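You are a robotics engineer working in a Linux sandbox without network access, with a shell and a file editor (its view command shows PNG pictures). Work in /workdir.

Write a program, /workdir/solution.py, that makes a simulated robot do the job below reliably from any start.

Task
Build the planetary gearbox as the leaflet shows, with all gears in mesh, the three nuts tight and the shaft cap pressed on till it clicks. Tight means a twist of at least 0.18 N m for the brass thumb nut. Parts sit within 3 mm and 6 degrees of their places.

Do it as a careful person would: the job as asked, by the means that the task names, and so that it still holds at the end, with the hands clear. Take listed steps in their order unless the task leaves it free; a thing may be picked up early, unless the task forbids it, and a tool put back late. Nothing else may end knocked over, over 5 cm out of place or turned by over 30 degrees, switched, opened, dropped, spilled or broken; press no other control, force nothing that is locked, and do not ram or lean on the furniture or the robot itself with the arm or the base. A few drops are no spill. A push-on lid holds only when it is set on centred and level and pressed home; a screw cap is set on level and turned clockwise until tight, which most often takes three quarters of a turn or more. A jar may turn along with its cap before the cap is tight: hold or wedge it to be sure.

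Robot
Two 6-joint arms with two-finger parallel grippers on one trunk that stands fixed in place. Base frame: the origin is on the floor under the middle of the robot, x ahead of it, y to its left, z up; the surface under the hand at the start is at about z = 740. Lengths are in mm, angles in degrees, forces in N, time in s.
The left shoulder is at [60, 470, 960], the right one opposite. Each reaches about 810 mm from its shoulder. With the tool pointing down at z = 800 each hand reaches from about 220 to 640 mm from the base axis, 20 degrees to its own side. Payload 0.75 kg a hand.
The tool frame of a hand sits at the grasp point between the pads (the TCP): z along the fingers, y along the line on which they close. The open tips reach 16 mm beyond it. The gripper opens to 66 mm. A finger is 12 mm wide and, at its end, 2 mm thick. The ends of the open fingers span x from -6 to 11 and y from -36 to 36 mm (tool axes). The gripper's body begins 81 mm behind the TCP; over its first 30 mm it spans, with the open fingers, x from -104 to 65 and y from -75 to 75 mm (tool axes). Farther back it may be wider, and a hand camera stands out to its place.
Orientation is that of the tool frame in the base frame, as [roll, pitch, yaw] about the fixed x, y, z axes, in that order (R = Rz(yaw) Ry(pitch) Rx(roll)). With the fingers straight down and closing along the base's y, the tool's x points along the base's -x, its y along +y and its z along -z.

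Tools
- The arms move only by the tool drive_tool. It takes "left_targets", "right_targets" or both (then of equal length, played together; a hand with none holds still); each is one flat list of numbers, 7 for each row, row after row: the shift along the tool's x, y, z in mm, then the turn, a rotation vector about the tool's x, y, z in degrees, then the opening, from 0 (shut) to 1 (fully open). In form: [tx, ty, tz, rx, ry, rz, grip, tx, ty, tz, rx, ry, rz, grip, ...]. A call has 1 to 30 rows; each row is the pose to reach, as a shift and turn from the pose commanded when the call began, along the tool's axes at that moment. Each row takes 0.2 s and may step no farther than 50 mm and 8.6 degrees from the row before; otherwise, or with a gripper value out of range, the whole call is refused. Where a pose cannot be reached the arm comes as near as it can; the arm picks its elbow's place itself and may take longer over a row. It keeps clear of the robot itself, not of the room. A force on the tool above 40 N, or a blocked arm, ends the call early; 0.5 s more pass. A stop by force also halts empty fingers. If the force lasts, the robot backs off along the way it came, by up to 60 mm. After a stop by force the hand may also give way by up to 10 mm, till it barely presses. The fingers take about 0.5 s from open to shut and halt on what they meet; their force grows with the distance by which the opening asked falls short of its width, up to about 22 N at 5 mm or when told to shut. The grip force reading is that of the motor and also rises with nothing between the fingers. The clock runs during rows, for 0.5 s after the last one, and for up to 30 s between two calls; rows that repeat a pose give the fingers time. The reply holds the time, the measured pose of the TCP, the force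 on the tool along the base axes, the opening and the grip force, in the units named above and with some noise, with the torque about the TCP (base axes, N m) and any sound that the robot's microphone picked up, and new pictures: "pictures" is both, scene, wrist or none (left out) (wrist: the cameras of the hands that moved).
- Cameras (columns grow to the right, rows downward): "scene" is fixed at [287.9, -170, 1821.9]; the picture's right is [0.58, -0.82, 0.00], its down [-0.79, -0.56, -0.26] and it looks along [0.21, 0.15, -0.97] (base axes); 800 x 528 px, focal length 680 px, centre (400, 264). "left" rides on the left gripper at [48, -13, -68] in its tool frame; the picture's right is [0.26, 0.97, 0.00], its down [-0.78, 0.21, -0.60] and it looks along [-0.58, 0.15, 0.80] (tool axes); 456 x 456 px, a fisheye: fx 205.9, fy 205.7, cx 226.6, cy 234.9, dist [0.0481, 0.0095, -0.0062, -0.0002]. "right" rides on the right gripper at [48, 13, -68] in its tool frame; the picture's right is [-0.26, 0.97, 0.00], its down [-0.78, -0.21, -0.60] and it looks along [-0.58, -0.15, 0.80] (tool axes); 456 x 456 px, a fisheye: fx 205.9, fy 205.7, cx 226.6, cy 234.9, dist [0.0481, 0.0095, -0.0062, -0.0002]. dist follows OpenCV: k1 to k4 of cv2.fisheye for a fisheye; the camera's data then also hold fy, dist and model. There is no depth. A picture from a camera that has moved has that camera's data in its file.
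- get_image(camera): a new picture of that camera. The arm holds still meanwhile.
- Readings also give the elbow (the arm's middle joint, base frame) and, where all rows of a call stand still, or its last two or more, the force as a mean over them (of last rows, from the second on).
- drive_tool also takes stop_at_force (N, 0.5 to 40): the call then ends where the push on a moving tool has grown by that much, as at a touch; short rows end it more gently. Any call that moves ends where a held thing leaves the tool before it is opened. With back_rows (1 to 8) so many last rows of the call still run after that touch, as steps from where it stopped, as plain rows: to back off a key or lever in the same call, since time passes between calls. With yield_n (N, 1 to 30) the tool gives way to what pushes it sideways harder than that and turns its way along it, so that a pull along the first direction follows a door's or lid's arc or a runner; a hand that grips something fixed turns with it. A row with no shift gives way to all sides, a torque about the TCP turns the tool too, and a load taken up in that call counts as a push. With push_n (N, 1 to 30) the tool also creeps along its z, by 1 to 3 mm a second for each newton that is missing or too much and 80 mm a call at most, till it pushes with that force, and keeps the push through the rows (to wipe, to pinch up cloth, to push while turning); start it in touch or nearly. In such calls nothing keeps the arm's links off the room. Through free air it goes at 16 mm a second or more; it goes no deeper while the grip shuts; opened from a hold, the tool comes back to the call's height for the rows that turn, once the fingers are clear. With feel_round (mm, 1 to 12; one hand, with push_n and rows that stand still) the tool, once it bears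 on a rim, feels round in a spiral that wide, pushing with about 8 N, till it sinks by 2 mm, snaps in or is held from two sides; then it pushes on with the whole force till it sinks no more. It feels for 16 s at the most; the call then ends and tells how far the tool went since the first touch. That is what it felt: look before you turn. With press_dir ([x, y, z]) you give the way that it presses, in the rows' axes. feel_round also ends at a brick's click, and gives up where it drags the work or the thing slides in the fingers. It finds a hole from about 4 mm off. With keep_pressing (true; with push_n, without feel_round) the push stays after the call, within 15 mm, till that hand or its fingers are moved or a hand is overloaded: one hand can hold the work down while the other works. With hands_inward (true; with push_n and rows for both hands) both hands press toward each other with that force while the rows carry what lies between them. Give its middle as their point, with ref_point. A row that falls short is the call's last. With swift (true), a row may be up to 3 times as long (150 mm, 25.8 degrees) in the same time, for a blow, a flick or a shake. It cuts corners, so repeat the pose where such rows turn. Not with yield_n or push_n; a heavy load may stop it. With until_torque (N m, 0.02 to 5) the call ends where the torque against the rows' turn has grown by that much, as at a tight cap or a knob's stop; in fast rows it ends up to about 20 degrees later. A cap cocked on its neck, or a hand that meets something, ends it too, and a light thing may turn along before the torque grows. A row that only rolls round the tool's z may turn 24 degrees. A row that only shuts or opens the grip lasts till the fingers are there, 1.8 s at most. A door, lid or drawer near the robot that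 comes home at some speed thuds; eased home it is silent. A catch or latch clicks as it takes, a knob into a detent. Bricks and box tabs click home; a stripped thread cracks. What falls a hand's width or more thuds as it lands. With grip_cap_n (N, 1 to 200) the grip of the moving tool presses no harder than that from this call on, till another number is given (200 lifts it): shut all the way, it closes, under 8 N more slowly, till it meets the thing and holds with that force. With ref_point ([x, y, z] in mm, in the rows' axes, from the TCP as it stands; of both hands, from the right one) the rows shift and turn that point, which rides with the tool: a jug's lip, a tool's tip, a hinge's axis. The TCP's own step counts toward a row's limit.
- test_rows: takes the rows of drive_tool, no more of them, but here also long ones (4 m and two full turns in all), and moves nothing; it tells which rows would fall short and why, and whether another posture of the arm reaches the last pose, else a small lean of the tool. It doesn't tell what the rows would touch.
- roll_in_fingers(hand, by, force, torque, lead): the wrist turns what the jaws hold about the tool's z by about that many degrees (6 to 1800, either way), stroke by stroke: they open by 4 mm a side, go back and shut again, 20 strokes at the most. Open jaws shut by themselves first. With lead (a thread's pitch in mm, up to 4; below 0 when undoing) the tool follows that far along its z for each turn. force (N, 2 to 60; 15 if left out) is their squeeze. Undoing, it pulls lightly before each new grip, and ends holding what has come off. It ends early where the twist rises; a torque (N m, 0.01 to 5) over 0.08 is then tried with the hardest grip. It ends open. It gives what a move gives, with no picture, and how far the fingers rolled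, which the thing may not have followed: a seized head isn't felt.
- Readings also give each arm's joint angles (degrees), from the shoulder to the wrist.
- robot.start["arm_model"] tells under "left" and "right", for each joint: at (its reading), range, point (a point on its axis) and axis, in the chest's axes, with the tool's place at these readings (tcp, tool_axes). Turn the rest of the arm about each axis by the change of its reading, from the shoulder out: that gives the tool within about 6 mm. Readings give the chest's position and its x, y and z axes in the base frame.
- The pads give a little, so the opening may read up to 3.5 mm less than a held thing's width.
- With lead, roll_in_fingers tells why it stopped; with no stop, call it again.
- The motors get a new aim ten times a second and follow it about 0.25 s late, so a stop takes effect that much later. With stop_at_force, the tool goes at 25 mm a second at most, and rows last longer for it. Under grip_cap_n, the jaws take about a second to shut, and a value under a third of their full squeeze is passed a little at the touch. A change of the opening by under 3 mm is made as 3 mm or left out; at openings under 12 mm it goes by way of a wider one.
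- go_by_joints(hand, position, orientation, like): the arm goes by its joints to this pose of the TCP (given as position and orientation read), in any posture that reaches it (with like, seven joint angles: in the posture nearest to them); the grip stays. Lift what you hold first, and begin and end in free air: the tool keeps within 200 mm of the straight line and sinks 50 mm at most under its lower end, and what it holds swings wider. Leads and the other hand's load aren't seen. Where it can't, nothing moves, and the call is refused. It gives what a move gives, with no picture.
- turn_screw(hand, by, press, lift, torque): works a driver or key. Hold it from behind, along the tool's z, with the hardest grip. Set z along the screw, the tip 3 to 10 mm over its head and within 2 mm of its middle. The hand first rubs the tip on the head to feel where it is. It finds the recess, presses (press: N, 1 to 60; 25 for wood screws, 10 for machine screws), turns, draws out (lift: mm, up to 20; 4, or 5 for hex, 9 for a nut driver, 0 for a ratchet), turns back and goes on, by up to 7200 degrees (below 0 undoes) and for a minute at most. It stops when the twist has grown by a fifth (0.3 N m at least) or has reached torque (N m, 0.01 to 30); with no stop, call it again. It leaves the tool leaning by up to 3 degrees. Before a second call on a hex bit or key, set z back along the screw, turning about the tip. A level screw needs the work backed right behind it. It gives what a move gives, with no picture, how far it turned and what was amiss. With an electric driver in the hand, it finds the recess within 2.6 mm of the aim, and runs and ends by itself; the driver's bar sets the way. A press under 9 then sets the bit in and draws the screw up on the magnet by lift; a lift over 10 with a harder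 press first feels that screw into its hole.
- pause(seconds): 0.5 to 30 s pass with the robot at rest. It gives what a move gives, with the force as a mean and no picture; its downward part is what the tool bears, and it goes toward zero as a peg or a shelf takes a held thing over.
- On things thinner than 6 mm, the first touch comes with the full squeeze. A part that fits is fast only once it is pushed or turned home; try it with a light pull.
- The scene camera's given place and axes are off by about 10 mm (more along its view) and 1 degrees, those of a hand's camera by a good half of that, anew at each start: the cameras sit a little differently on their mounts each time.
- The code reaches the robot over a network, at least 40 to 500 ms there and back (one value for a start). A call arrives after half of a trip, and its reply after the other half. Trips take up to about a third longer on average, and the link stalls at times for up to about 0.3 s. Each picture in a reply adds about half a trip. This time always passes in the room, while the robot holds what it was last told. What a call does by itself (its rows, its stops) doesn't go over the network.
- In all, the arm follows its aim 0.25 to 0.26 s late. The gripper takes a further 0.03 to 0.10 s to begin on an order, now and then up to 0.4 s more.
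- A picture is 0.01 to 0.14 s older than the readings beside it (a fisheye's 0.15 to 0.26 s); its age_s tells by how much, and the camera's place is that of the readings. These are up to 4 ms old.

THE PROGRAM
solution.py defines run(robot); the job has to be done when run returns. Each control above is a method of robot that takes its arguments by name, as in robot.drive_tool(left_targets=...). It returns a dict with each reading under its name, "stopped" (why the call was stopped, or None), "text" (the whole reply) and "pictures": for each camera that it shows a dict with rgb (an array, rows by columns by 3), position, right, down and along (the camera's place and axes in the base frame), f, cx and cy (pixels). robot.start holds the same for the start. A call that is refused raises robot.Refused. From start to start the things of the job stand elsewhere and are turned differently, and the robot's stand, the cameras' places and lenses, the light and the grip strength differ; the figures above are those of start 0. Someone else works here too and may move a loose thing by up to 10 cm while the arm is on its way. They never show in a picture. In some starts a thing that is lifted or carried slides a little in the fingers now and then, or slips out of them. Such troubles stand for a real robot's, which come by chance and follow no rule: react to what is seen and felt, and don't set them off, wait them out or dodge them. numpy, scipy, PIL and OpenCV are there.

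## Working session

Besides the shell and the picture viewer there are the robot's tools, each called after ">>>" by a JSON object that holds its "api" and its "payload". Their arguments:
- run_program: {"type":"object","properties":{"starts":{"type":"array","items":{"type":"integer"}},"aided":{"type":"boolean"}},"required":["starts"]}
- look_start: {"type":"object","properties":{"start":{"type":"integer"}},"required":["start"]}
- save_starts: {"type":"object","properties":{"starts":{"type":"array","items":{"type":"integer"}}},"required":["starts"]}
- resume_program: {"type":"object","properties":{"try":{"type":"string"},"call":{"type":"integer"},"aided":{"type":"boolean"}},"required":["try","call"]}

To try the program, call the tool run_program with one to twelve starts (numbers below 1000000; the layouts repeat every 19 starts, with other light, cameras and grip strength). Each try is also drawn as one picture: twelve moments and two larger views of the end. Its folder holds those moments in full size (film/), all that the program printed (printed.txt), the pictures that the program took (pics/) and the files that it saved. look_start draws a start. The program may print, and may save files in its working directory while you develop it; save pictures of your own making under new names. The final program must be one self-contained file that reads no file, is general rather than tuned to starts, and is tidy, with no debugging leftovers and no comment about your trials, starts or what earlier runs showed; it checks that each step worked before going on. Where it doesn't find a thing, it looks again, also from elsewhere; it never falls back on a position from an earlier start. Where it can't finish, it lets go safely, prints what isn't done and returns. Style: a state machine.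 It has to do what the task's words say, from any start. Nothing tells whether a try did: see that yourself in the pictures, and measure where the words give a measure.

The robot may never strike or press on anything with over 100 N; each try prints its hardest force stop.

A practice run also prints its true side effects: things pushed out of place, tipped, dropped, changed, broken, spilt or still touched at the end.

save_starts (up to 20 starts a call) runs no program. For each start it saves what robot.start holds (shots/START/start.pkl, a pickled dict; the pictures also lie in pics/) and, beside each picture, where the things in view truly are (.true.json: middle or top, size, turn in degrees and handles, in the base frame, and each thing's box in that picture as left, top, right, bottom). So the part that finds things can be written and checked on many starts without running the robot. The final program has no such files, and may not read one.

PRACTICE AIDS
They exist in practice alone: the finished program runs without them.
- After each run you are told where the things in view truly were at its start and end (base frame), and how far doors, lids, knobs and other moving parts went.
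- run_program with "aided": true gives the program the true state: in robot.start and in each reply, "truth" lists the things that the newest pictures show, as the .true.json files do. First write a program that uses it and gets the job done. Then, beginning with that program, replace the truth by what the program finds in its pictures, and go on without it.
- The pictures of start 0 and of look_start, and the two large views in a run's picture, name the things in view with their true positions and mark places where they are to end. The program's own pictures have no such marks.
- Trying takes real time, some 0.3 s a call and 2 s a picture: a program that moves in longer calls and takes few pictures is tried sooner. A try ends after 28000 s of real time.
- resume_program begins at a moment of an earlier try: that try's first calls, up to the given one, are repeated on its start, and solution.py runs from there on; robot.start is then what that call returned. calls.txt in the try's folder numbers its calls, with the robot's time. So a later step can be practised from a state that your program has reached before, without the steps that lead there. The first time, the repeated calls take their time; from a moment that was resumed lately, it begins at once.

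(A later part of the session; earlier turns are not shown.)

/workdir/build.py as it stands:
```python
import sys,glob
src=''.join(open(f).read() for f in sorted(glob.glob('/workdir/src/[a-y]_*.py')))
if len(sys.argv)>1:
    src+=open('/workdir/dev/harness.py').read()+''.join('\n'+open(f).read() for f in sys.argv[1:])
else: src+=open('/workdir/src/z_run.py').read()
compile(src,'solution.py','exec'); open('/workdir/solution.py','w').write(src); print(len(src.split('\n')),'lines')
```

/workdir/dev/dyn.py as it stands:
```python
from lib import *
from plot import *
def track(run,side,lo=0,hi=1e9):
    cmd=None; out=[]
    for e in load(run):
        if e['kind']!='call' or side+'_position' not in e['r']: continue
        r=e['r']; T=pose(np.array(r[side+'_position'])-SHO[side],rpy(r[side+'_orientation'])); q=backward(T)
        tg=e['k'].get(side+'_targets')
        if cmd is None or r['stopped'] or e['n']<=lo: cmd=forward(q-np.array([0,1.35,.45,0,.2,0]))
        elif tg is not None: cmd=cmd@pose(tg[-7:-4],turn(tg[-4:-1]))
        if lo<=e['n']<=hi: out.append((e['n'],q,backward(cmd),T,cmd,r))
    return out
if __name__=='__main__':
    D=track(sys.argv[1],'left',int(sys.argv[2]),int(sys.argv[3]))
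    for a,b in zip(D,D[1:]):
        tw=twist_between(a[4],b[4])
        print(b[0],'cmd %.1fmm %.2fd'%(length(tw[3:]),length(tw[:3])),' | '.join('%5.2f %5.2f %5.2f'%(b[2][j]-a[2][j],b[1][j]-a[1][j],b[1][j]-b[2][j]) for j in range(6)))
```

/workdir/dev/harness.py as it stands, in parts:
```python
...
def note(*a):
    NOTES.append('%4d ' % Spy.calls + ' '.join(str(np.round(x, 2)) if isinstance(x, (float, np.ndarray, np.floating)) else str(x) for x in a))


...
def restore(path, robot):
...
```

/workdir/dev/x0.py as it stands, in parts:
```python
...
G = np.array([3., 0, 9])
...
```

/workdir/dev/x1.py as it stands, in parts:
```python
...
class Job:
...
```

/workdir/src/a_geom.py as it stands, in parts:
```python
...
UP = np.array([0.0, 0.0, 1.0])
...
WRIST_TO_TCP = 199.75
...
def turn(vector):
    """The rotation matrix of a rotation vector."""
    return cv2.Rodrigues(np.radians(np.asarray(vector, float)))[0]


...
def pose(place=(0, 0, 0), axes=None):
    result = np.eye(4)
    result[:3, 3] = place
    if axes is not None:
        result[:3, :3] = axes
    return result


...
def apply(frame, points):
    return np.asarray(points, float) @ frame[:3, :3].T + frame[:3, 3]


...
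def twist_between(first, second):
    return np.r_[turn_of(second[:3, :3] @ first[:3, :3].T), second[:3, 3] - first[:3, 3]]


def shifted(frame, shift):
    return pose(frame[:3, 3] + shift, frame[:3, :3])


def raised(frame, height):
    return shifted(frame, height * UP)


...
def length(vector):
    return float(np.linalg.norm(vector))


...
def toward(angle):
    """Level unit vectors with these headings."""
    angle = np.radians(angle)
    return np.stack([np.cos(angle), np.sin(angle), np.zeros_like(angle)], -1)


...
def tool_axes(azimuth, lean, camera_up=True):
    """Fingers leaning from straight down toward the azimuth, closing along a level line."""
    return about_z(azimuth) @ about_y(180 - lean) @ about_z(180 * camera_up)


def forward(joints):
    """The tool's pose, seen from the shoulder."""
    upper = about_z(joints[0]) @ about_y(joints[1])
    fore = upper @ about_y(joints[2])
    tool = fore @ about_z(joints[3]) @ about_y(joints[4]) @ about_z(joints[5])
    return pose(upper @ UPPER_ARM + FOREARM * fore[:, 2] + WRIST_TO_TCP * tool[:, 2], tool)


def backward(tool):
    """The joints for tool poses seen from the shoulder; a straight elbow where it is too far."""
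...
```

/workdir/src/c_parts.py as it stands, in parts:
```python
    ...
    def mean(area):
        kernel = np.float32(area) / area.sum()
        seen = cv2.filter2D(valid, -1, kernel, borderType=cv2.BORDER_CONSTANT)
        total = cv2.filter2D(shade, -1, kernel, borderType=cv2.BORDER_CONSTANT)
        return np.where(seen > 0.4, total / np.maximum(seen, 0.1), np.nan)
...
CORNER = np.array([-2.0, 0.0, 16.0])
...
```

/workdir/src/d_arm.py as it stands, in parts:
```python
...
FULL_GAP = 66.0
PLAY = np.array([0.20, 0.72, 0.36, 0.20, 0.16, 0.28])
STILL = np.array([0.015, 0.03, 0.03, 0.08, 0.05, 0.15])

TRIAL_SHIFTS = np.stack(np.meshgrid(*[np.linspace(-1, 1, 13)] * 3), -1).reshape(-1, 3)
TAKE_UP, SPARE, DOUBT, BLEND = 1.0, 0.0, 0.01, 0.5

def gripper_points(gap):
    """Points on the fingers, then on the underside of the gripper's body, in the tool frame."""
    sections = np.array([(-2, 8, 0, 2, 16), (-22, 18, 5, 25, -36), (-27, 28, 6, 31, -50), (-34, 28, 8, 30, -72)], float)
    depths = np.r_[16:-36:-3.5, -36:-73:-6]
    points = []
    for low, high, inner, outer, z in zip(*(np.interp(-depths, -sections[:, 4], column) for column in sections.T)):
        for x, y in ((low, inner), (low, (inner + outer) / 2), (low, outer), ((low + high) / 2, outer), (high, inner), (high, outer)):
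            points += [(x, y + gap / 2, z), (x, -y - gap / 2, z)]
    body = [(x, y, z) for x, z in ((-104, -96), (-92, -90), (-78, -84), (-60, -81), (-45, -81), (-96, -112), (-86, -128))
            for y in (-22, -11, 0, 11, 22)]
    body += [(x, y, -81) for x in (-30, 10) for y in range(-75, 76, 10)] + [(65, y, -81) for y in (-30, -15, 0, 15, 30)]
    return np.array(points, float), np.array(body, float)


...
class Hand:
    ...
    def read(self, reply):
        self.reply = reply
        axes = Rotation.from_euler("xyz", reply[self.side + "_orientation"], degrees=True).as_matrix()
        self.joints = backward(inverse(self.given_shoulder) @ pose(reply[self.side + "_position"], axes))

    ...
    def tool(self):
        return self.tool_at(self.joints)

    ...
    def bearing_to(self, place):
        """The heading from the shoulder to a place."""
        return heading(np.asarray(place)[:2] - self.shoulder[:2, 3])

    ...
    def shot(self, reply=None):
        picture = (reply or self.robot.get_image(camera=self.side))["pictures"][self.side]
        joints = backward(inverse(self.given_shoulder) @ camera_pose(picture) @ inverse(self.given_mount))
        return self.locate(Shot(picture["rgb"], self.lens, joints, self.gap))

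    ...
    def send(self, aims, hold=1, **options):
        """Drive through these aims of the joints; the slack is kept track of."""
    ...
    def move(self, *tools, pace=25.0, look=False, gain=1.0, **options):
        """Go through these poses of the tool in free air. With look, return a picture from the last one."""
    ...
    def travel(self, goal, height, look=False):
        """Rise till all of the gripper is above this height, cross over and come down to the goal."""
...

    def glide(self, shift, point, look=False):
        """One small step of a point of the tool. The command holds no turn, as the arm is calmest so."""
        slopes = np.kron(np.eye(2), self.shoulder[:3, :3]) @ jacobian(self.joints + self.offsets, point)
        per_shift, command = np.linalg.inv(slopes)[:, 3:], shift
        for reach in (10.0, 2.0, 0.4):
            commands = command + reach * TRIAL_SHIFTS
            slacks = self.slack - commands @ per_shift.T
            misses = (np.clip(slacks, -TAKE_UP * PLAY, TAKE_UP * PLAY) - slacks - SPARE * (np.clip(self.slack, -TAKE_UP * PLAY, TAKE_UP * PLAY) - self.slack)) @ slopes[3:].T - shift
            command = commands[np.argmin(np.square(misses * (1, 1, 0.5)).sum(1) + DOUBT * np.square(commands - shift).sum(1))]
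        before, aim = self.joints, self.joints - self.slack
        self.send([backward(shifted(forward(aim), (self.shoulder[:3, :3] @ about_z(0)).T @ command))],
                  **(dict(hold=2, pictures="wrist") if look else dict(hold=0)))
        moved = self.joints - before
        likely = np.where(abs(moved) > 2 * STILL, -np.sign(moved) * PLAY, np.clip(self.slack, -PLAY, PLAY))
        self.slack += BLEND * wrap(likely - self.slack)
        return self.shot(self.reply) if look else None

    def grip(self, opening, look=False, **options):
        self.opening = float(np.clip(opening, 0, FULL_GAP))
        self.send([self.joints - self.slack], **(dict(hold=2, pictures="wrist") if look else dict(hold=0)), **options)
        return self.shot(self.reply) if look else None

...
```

View /workdir/v/a.png

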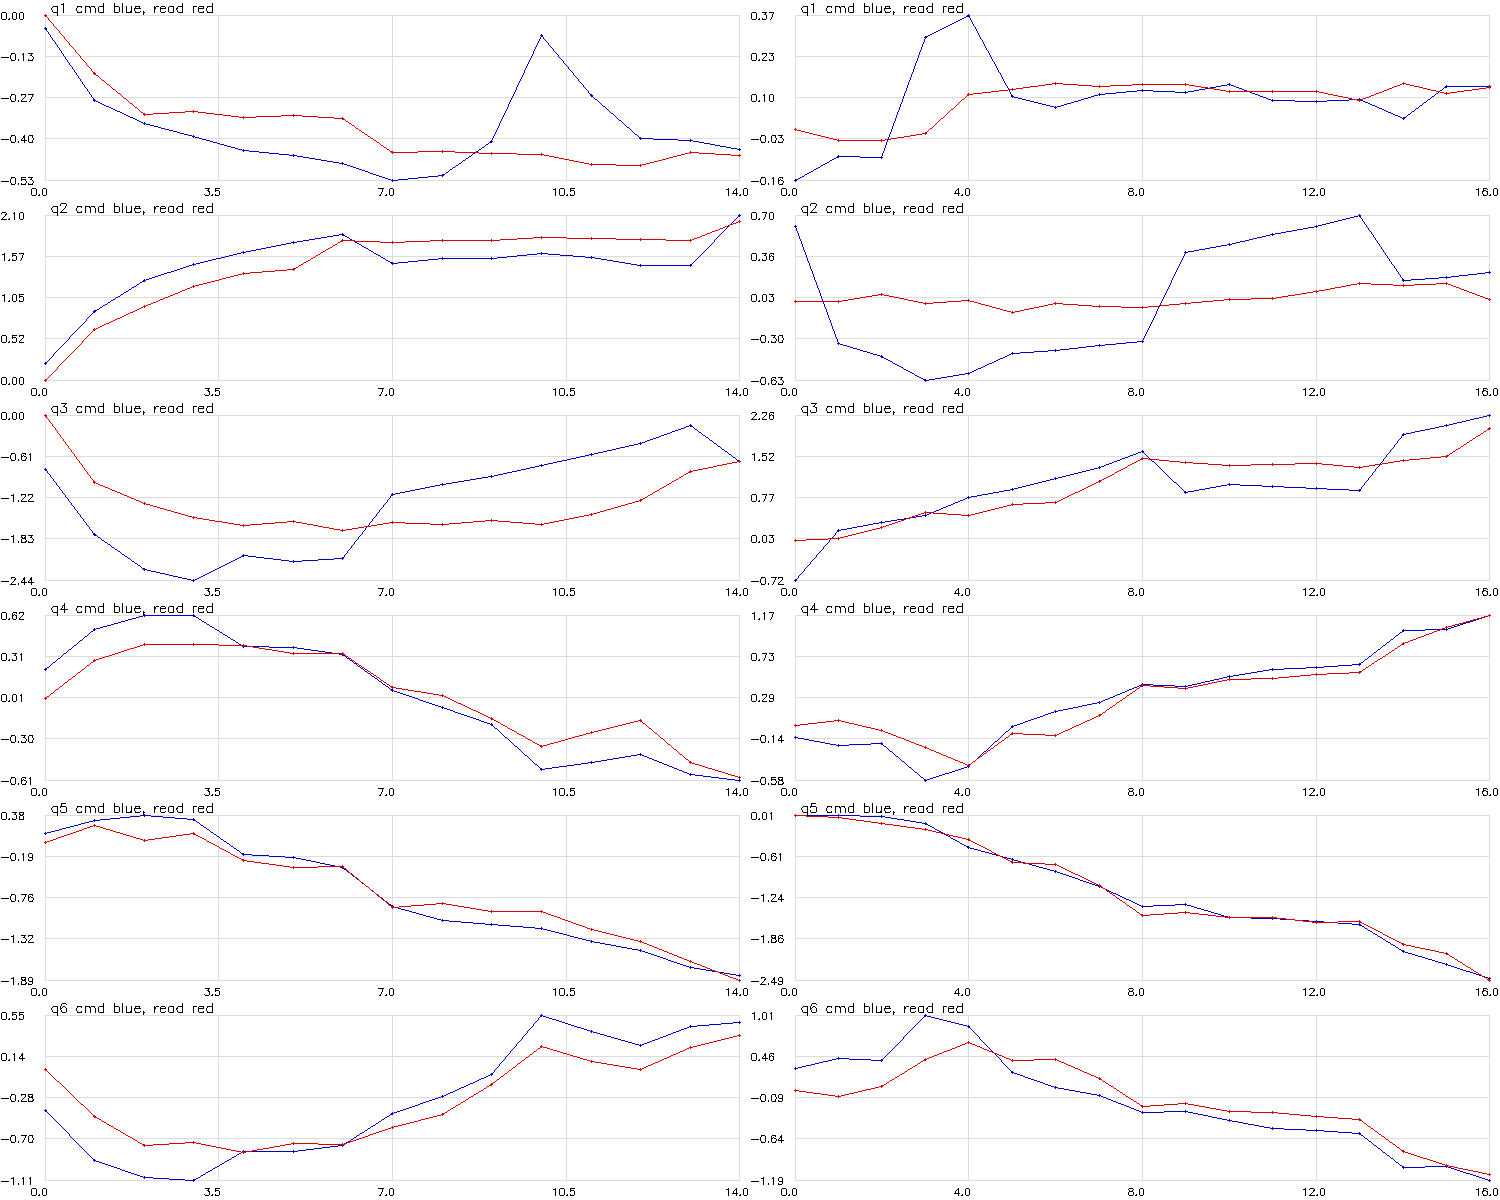

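```bash
cd /workdir/dev; cat > t2.py <<'E'
from dyn import *
from scipy.optimize import minimize
segs=[]
for run in sys.argv[1:]:
    D=track(run,'left',23); cur=[D[0]]
    for a,b in zip(D,D[1:]):
        tw=twist_between(a[4],b[4])
        if length(tw[:3])<.05 and length(tw[3:])<16: cur.append(b)
        else:
            if len(cur)>8: segs.append(cur)
            cur=[b]
    segs.append(cur)
print([len(s) for s in segs])
for j in range(6):
    def sim(p,seg,g):
        P,creep,soft=p; q=seg[0][1][j]; out=[]
        for d in seg[1:]:
            e=d[2][j]+g-q
            q=q+np.sign(e)*(soft*np.logaddexp(0,(abs(e)-P)/soft)+creep*min(abs(e),P))
            out.append(q-d[1][j])
        return np.array(out)
    def cost(p,ret=False):
        p=np.abs(p)+[0,0,1e-3]; tot=[];gs=[]
        for seg in segs:
            m=np.mean([d[1][j]-d[2][j] for d in seg]); G=m+np.linspace(-1,1,41)*max(p[0],.1)
            R=[sim(p,seg,g) for g in G]; k=np.argmin([r@r for r in R]); tot.append(R[k]); gs.append(G[k])
        return (tot,gs) if ret else np.sqrt(np.mean(np.concatenate(tot)**2))
    best=min(((cost([P,c,s]),P,c,s) for P in np.array([.5,.75,1,1.3,1.6,2,2.5])*[.25,.6,.4,.12,.08,.2][j] for c in (0,.03,.08) for s in (.01,)))
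    print(j+1,np.round(best,3),np.round(cost(best[1:],True)[1],2))
E
time python3 t2.py 19:0 18:0
```

```text
[11, 12, 15, 17, 17, 17, 17, 10, 14, 17, 73, 25, 49]
1 [0.03 0.33 0.   0.01] [ 0.   -0.05  0.03  0.07  0.21  0.04  0.02  0.01  0.08  0.07  0.06  0.31  0.08]
2 [0.09 0.78 0.03 0.01] [1.61 1.64 1.43 1.46 1.39 1.24 1.38 1.47 1.63 1.58 1.41 1.07 1.5 ]
3 [0.16 0.8  0.08 0.01] [0.42 0.7  0.81 0.82 1.09 0.99 0.95 0.47 0.44 0.28 1.29 2.09 1.14]
4 [0.1  0.16 0.08 0.01] [-0.52 -0.37 -0.67 -0.69 -0.74 -0.43 -0.46 -1.05 -0.67 -0.33 -0.27 -1.12 -0.93]
5 [0.11 0.16 0.08 0.01] [ 0.08  0.27  0.2  -0.02 -0.17 -0.32 -0.35 -0.07  0.2   0.22 -0.44 -0.88 -0.38]
6 [0.12 0.32 0.08 0.01] [0.49 0.64 0.94 0.75 0.52 0.02 0.19 1.39 0.82 0.62 0.44 1.47 1.18]
real	0m4.609s
user	0m4.651s
sys	0m0.087s
```

```bash
cd /workdir; python3 - <<'E'
p='src/d_arm.py'; s=open(p).read()
s=s.replace("PLAY = np.array([0.20, 0.72, 0.36, 0.20, 0.16, 0.28])","PLAY = np.array([0.27, 0.75, 0.60, 0.13, 0.12, 0.26])")
a=s.index('    def glide('); b=s.index('    def grip(self')
s=s[:a]+'''    def glide(self, shift, point, spin=0.0, look=False, dither=0.0):
        """One small step down of a point of the tool. The wrist, which has little play, steers it sideways."""
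        axes = self.tool[:3, :3]
        lever = axes @ (point + (0, 0, WRIST_TO_TCP))
        sway = np.radians(np.cross(axes.T[:2], lever))
        tilt = np.linalg.solve(sway[:, :2].T, shift[:2])
        drop = min(shift[2] - tilt @ sway[:, 2], 0.0)
        self.rock = -getattr(self, 'rock', 1)
        aim = forward(self.joints - self.slack)
        aim = aim @ pose(-WRIST_TO_TCP * UP) @ pose(axes=turn((*tilt, dither * self.rock))) @ pose(WRIST_TO_TCP * UP)
        self.send([backward(raised(aim, drop))], **(dict(hold=2, pictures="wrist") if look else dict(hold=0)))
        self.slack = np.clip(self.slack, -PLAY, PLAY)
        return self.shot(self.reply) if look else None

'''+s[b:]
a=s.index('TRIAL_SHIFTS ='); b=s.index('def gripper_points')
s=s[:a]+'\n\n'+s[b:]
open(p,'w').write(s)
E
cat > dev/x2.py <<'E'
def main(robot):
    job = Job(restore('/workdir/runs/008_start0/cp_cal.pkl', robot)['hands'])
    hand = job.hands[0]
    hand.opening = 10
    point = CORNER + np.array([-4, 0, 5.])
    res = {}
    for place, az, lean in (((0, 10, 85), -70, 37), ((36, 0, 85), -27, 40), ((-60, 130, 60), -70, 35), ((-18, -30, 85), -80, 42)):
        goal = pose(place, tool_axes(az, lean))
        hand.travel(raised(goal, 30), 80)
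        out = toward(hand.bearing_to(place)); aside = np.cross(UP, out)
        for dither, gain in ((0, .5), (0, .9), (.7, .4), (.7, .7)):
            hand.move(shifted(goal, 40 * UP))
            hand.move(shifted(goal, 25 * UP), pace=10)
            hand.move(shifted(goal, 15 * UP), pace=10)
            log = []
            for k in range(16):
                miss = apply(goal, point) - apply(hand.tool, point)
                log.append('%4.1f %4.1f %4.1f' % (miss @ out, miss @ aside, -miss[2]))
                if k > 3: res.setdefault((dither, gain), []).append((miss @ out, miss @ aside))
                if miss[2] > 2: break
                hand.glide(np.r_[gain * miss[:2], -1.3], point, dither=dither)
            note(dither, gain, '|'.join(log), twist_between(goal, hand.tool)[:3])
    for k, v in res.items():
        note(k, np.mean(v, 0), np.std(v, 0), np.percentile(np.linalg.norm(v, axis=1), [50, 75, 90]))
E
python3 build.py dev/x0.py dev/x1.py dev/x2.py
```

```text
1480 lines
```

>>> {"api": "resume_program", "payload": {"try": "008_start0", "call": 22}}

```text
start 0: the program ran to its end; ended at 313 s after 265 calls; force stops 0; side effects: none; picture: runs/020_start0/film.png
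truly, at the start (base frame, mm): steel dowel middle [430.0, 150.0, 763.0], turned -90.0 degrees; planet gear middle [440.0, 395.0, 759.0], turned -90.0 degrees; steel dowel middle [488.0, 150.0, 763.0], turned -90.0 degrees; planet gear middle [445.0, 207.0, 755.0], turned -16.0 degrees; steel dowel middle [546.0, 150.0, 763.0], turned -90.0 degrees; planet gear middle [376.0, 145.0, 753.0], turned 53.0 degrees; blue bearing middle [510.0, 400.0, 757.0], turned -90.0 degrees; blue bearing middle [510.0, 340.0, 757.0], turned -90.0 degrees; blue bearing middle [510.0, 280.0, 757.0], turned -90.0 degrees; blue bearing middle [510.0, 220.0, 757.0], turned -90.0 degrees; sun gear middle [640.0, 210.0, 780.0], turned -90.0 degrees; ring gear middle [645.0, 360.0, 760.0], turned 148.0 degrees; three-armed cover middle [601.0, -320.0, 761.0], turned -90.0 degrees; hand crank middle [686.0, -87.0, 765.0], turned 92.0 degrees; brass thumb nut middle [435.0, -140.0, 758.0], turned -90.0 degrees; brass thumb nut middle [435.0, -205.0, 758.0], turned -90.0 degrees
truly, at the end (base frame, mm): steel dowel middle [430.0, 150.0, 763.0], turned -90.0 degrees; planet gear middle [440.0, 395.0, 759.0], turned -90.0 degrees; steel dowel middle [488.0, 150.0, 763.0], turned -90.0 degrees; planet gear middle [445.0, 207.0, 755.0], turned -16.0 degrees; steel dowel middle [546.0, 150.0, 763.0], turned -90.0 degrees; planet gear middle [376.0, 145.0, 753.0], turned 53.0 degrees; blue bearing middle [510.0, 400.0, 757.0], turned -90.0 degrees; blue bearing middle [510.0, 340.0, 757.0], turned -90.0 degrees; blue bearing middle [510.0, 280.0, 757.0], turned -90.0 degrees; blue bearing middle [510.0, 220.0, 757.0], turned -90.0 degrees; sun gear middle [640.0, 210.0, 780.0], turned -90.0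 degrees; ring gear middle [645.0, 360.0, 760.0], turned 148.0 degrees; three-armed cover middle [601.0, -320.0, 761.0], turned -90.0 degrees; hand crank middle [686.0, -87.0, 765.0], turned 92.0 degrees; brass thumb nut middle [435.0, -140.0, 758.0], turned -90.0 degrees; brass thumb nut middle [435.0, -205.0, 758.0], turned -90.0 degrees
calls 287 real 90 cpu 1
```

```bash
cd /workdir; (head -8 runs/020_start0/notes.txt; tail -4 runs/020_start0/notes.txt)
```

```text
  42 0 0.5 -1.9  1.1 17.5|-2.6 -0.6 17.6|-2.9 -1.3 17.5|-2.0 -0.8 16.8|-1.0 -0.1 16.7| 0.8  0.4 14.4| 0.7 -0.8 14.1| 0.9  0.1 11.9| 0.5  0.2 11.4| 0.2 -0.1  9.5| 0.2  0.0  8.0|-0.1 -0.2  6.7| 0.1 -0.2  5.6|-0.3 -0.2  4.2|-1.0 -0.3  4.6|-1.4 -0.3  4.8 [ 0.06  0.07 -0.18]
  57 0 0.9  0.1  1.1 13.3| 0.3 -0.2  9.5|-0.2 -0.1  9.6|-0.0 -0.4  7.9|-0.1 -0.4  7.5| 0.0 -0.5  6.5|-0.4 -0.8  6.3| 0.1 -0.1  5.5| 0.4 -0.4  3.6| 1.2  1.1  0.7|-0.5 -0.2  0.1|-0.9 -0.6 -1.3| 0.9 -0.1 -4.6 [-0.15  0.32  0.1 ]
  70 0.7 0.4 -0.0  0.1 14.9| 0.5 -0.7 11.9|-0.4  0.3 11.2| 1.4  0.7  7.3|-0.1 -0.6  7.9|-0.2 -0.1  6.5| 0.1 -0.7  5.1| 0.2 -0.6  4.3| 0.2  0.0  1.3| 0.3 -0.6 -0.4| 1.1  0.2 -2.0 [-0.07  0.35 -0.03]
  87 0.7 0.7 -0.7  2.2 14.0| 1.0  2.2 12.8| 1.7  0.1 10.3| 0.4 -0.9  8.7| 0.7  0.7  5.5|-2.2  0.3  7.1| 0.9  0.3  3.5|-1.5 -0.9  4.7|-1.1  0.5  4.6|-0.1 -0.1  3.3| 0.2 -0.1  2.6| 1.0  0.2 -1.2|-0.1 -0.1 -0.9| 0.0  0.4 -1.9|-1.8 -0.8 -2.8 [ 0.78 -0.56  0.49]
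 105 0 0.5  1.5 -0.7 14.6| 2.7 -0.9  9.5| 0.8 -0.8  8.4| 1.0 -0.4  7.7| 1.7 -0.4  4.4|-0.4  0.3  4.7|-0.9  0.5  4.8|-1.1  0.2  3.8|-0.5  0.1  2.2|-0.4  0.1  2.0|-0.6 -0.1  2.0|-0.4  0.0 -0.6|-0.7  0.0 -1.8|-0.1 -0.2 -3.5 [-0.4  -0.23 -0.37]
 119 0 0.9  0.3  0.3 14.4| 0.9  0.5 10.2|-0.1  0.0  9.9|-0.2 -0.2  8.8| 0.4 -0.0  6.7| 0.4 -0.2  6.1| 0.3  0.1  5.3| 0.1  0.2  3.5| 0.2  0.2  2.6| 0.2  0.2  1.0|-1.6 -0.2  0.9| 0.8 -0.4 -3.0 [ 0.08 -0.44  0.33]
 133 0.7 0.4  0.1  0.6 14.2| 0.6  0.2 11.9| 0.7  0.1 10.0| 0.2 -1.2  8.9| 0.8  0.2  6.0| 0.3 -0.7  6.2|-1.2 -0.1  6.6|-0.9 -0.6  5.7|-0.4 -0.2  4.3|-0.3 -0.4  3.8| 0.1 -0.5  2.3| 1.8 -0.6 -2.1 [0.03 0.7  0.01]
 149 0.7 0.7 -0.8  0.4 16.5| 0.1 -0.3 13.5| 0.8 -0.2 12.1| 1.0 -0.4  9.0| 0.8 -0.1  9.0| 0.3  0.4  7.3| 1.6  0.1  3.8| 0.1 -0.5  2.5|-0.8 -0.6  2.2|-0.8  0.4  1.8|-0.4 -0.9  1.3| 0.4 -0.6 -1.1|-0.6 -0.0 -1.1|-0.4 -0.4 -3.0 [-0.08 -0.43 -0.37]
 287 (0, 0.5) [-0.13 -0.05] [0.73 0.42] [0.59 0.99 1.24]
 287 (0, 0.9) [ 0.09 -0.18] [0.85 0.39] [0.63 1.   1.65]
 287 (0.7, 0.4) [-0.07 -0.21] [0.79 0.41] [0.78 1.05 1.26]
 287 (0.7, 0.7) [-0.11 -0.11] [0.86 0.49] [0.74 1.05 1.56]
```

```bash
cd /workdir; ls; wc -l src/*.py dev/*.py; cat build.py
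```

```text
build.py
dev
pics
runs
shots
solution.py
src
start0
v
   156 src/a_geom.py
   328 src/b_vision.py
   217 src/c_parts.py
   224 src/d_arm.py
    88 src/e_plan.py
    13 dev/a2.py
     9 dev/a3.py
     8 dev/a4.py
     9 dev/a5.py
    37 dev/armfit.py
    40 dev/ba.py
    40 dev/base0.py
    74 dev/base1.py
    16 dev/cam.py
    27 dev/d5.py
    17 dev/dyn.py
    19 dev/e1.py
    16 dev/e2.py
    32 dev/e3.py
    30 dev/e4.py
    64 dev/fing.py
    49 dev/gauge.py
   100 dev/harness.py
    22 dev/k0.py
    63 dev/lib.py
    19 dev/mont.py
    22 dev/plot.py
    49 dev/sfm.py
    11 dev/sheet.py
    10 dev/show.py
    10 dev/t.py
     8 dev/t1.py
    29 dev/t2.py
     9 dev/t3.py
    11 dev/t4.py
     8 dev/t5.py
    15 dev/t6.py
    17 dev/t7.py
     5 dev/t8.py
    25 dev/t9.py
   126 dev/x0.py
   213 dev/x1.py
    24 dev/x2.py
    12 dev/z1.py
  2321 total
import sys,glob
src=''.join(open(f).read() for f in sorted(glob.glob('/workdir/src/[a-y]_*.py')))
if len(sys.argv)>1:
    src+=open('/workdir/dev/harness.py').read()+''.join('\n'+open(f).read() for f in sys.argv[1:])
else: src+=open('/workdir/src/z_run.py').read()
compile(src,'solution.py','exec'); open('/workdir/solution.py','w').write(src); print(len(src.split('\n')),'lines')
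```

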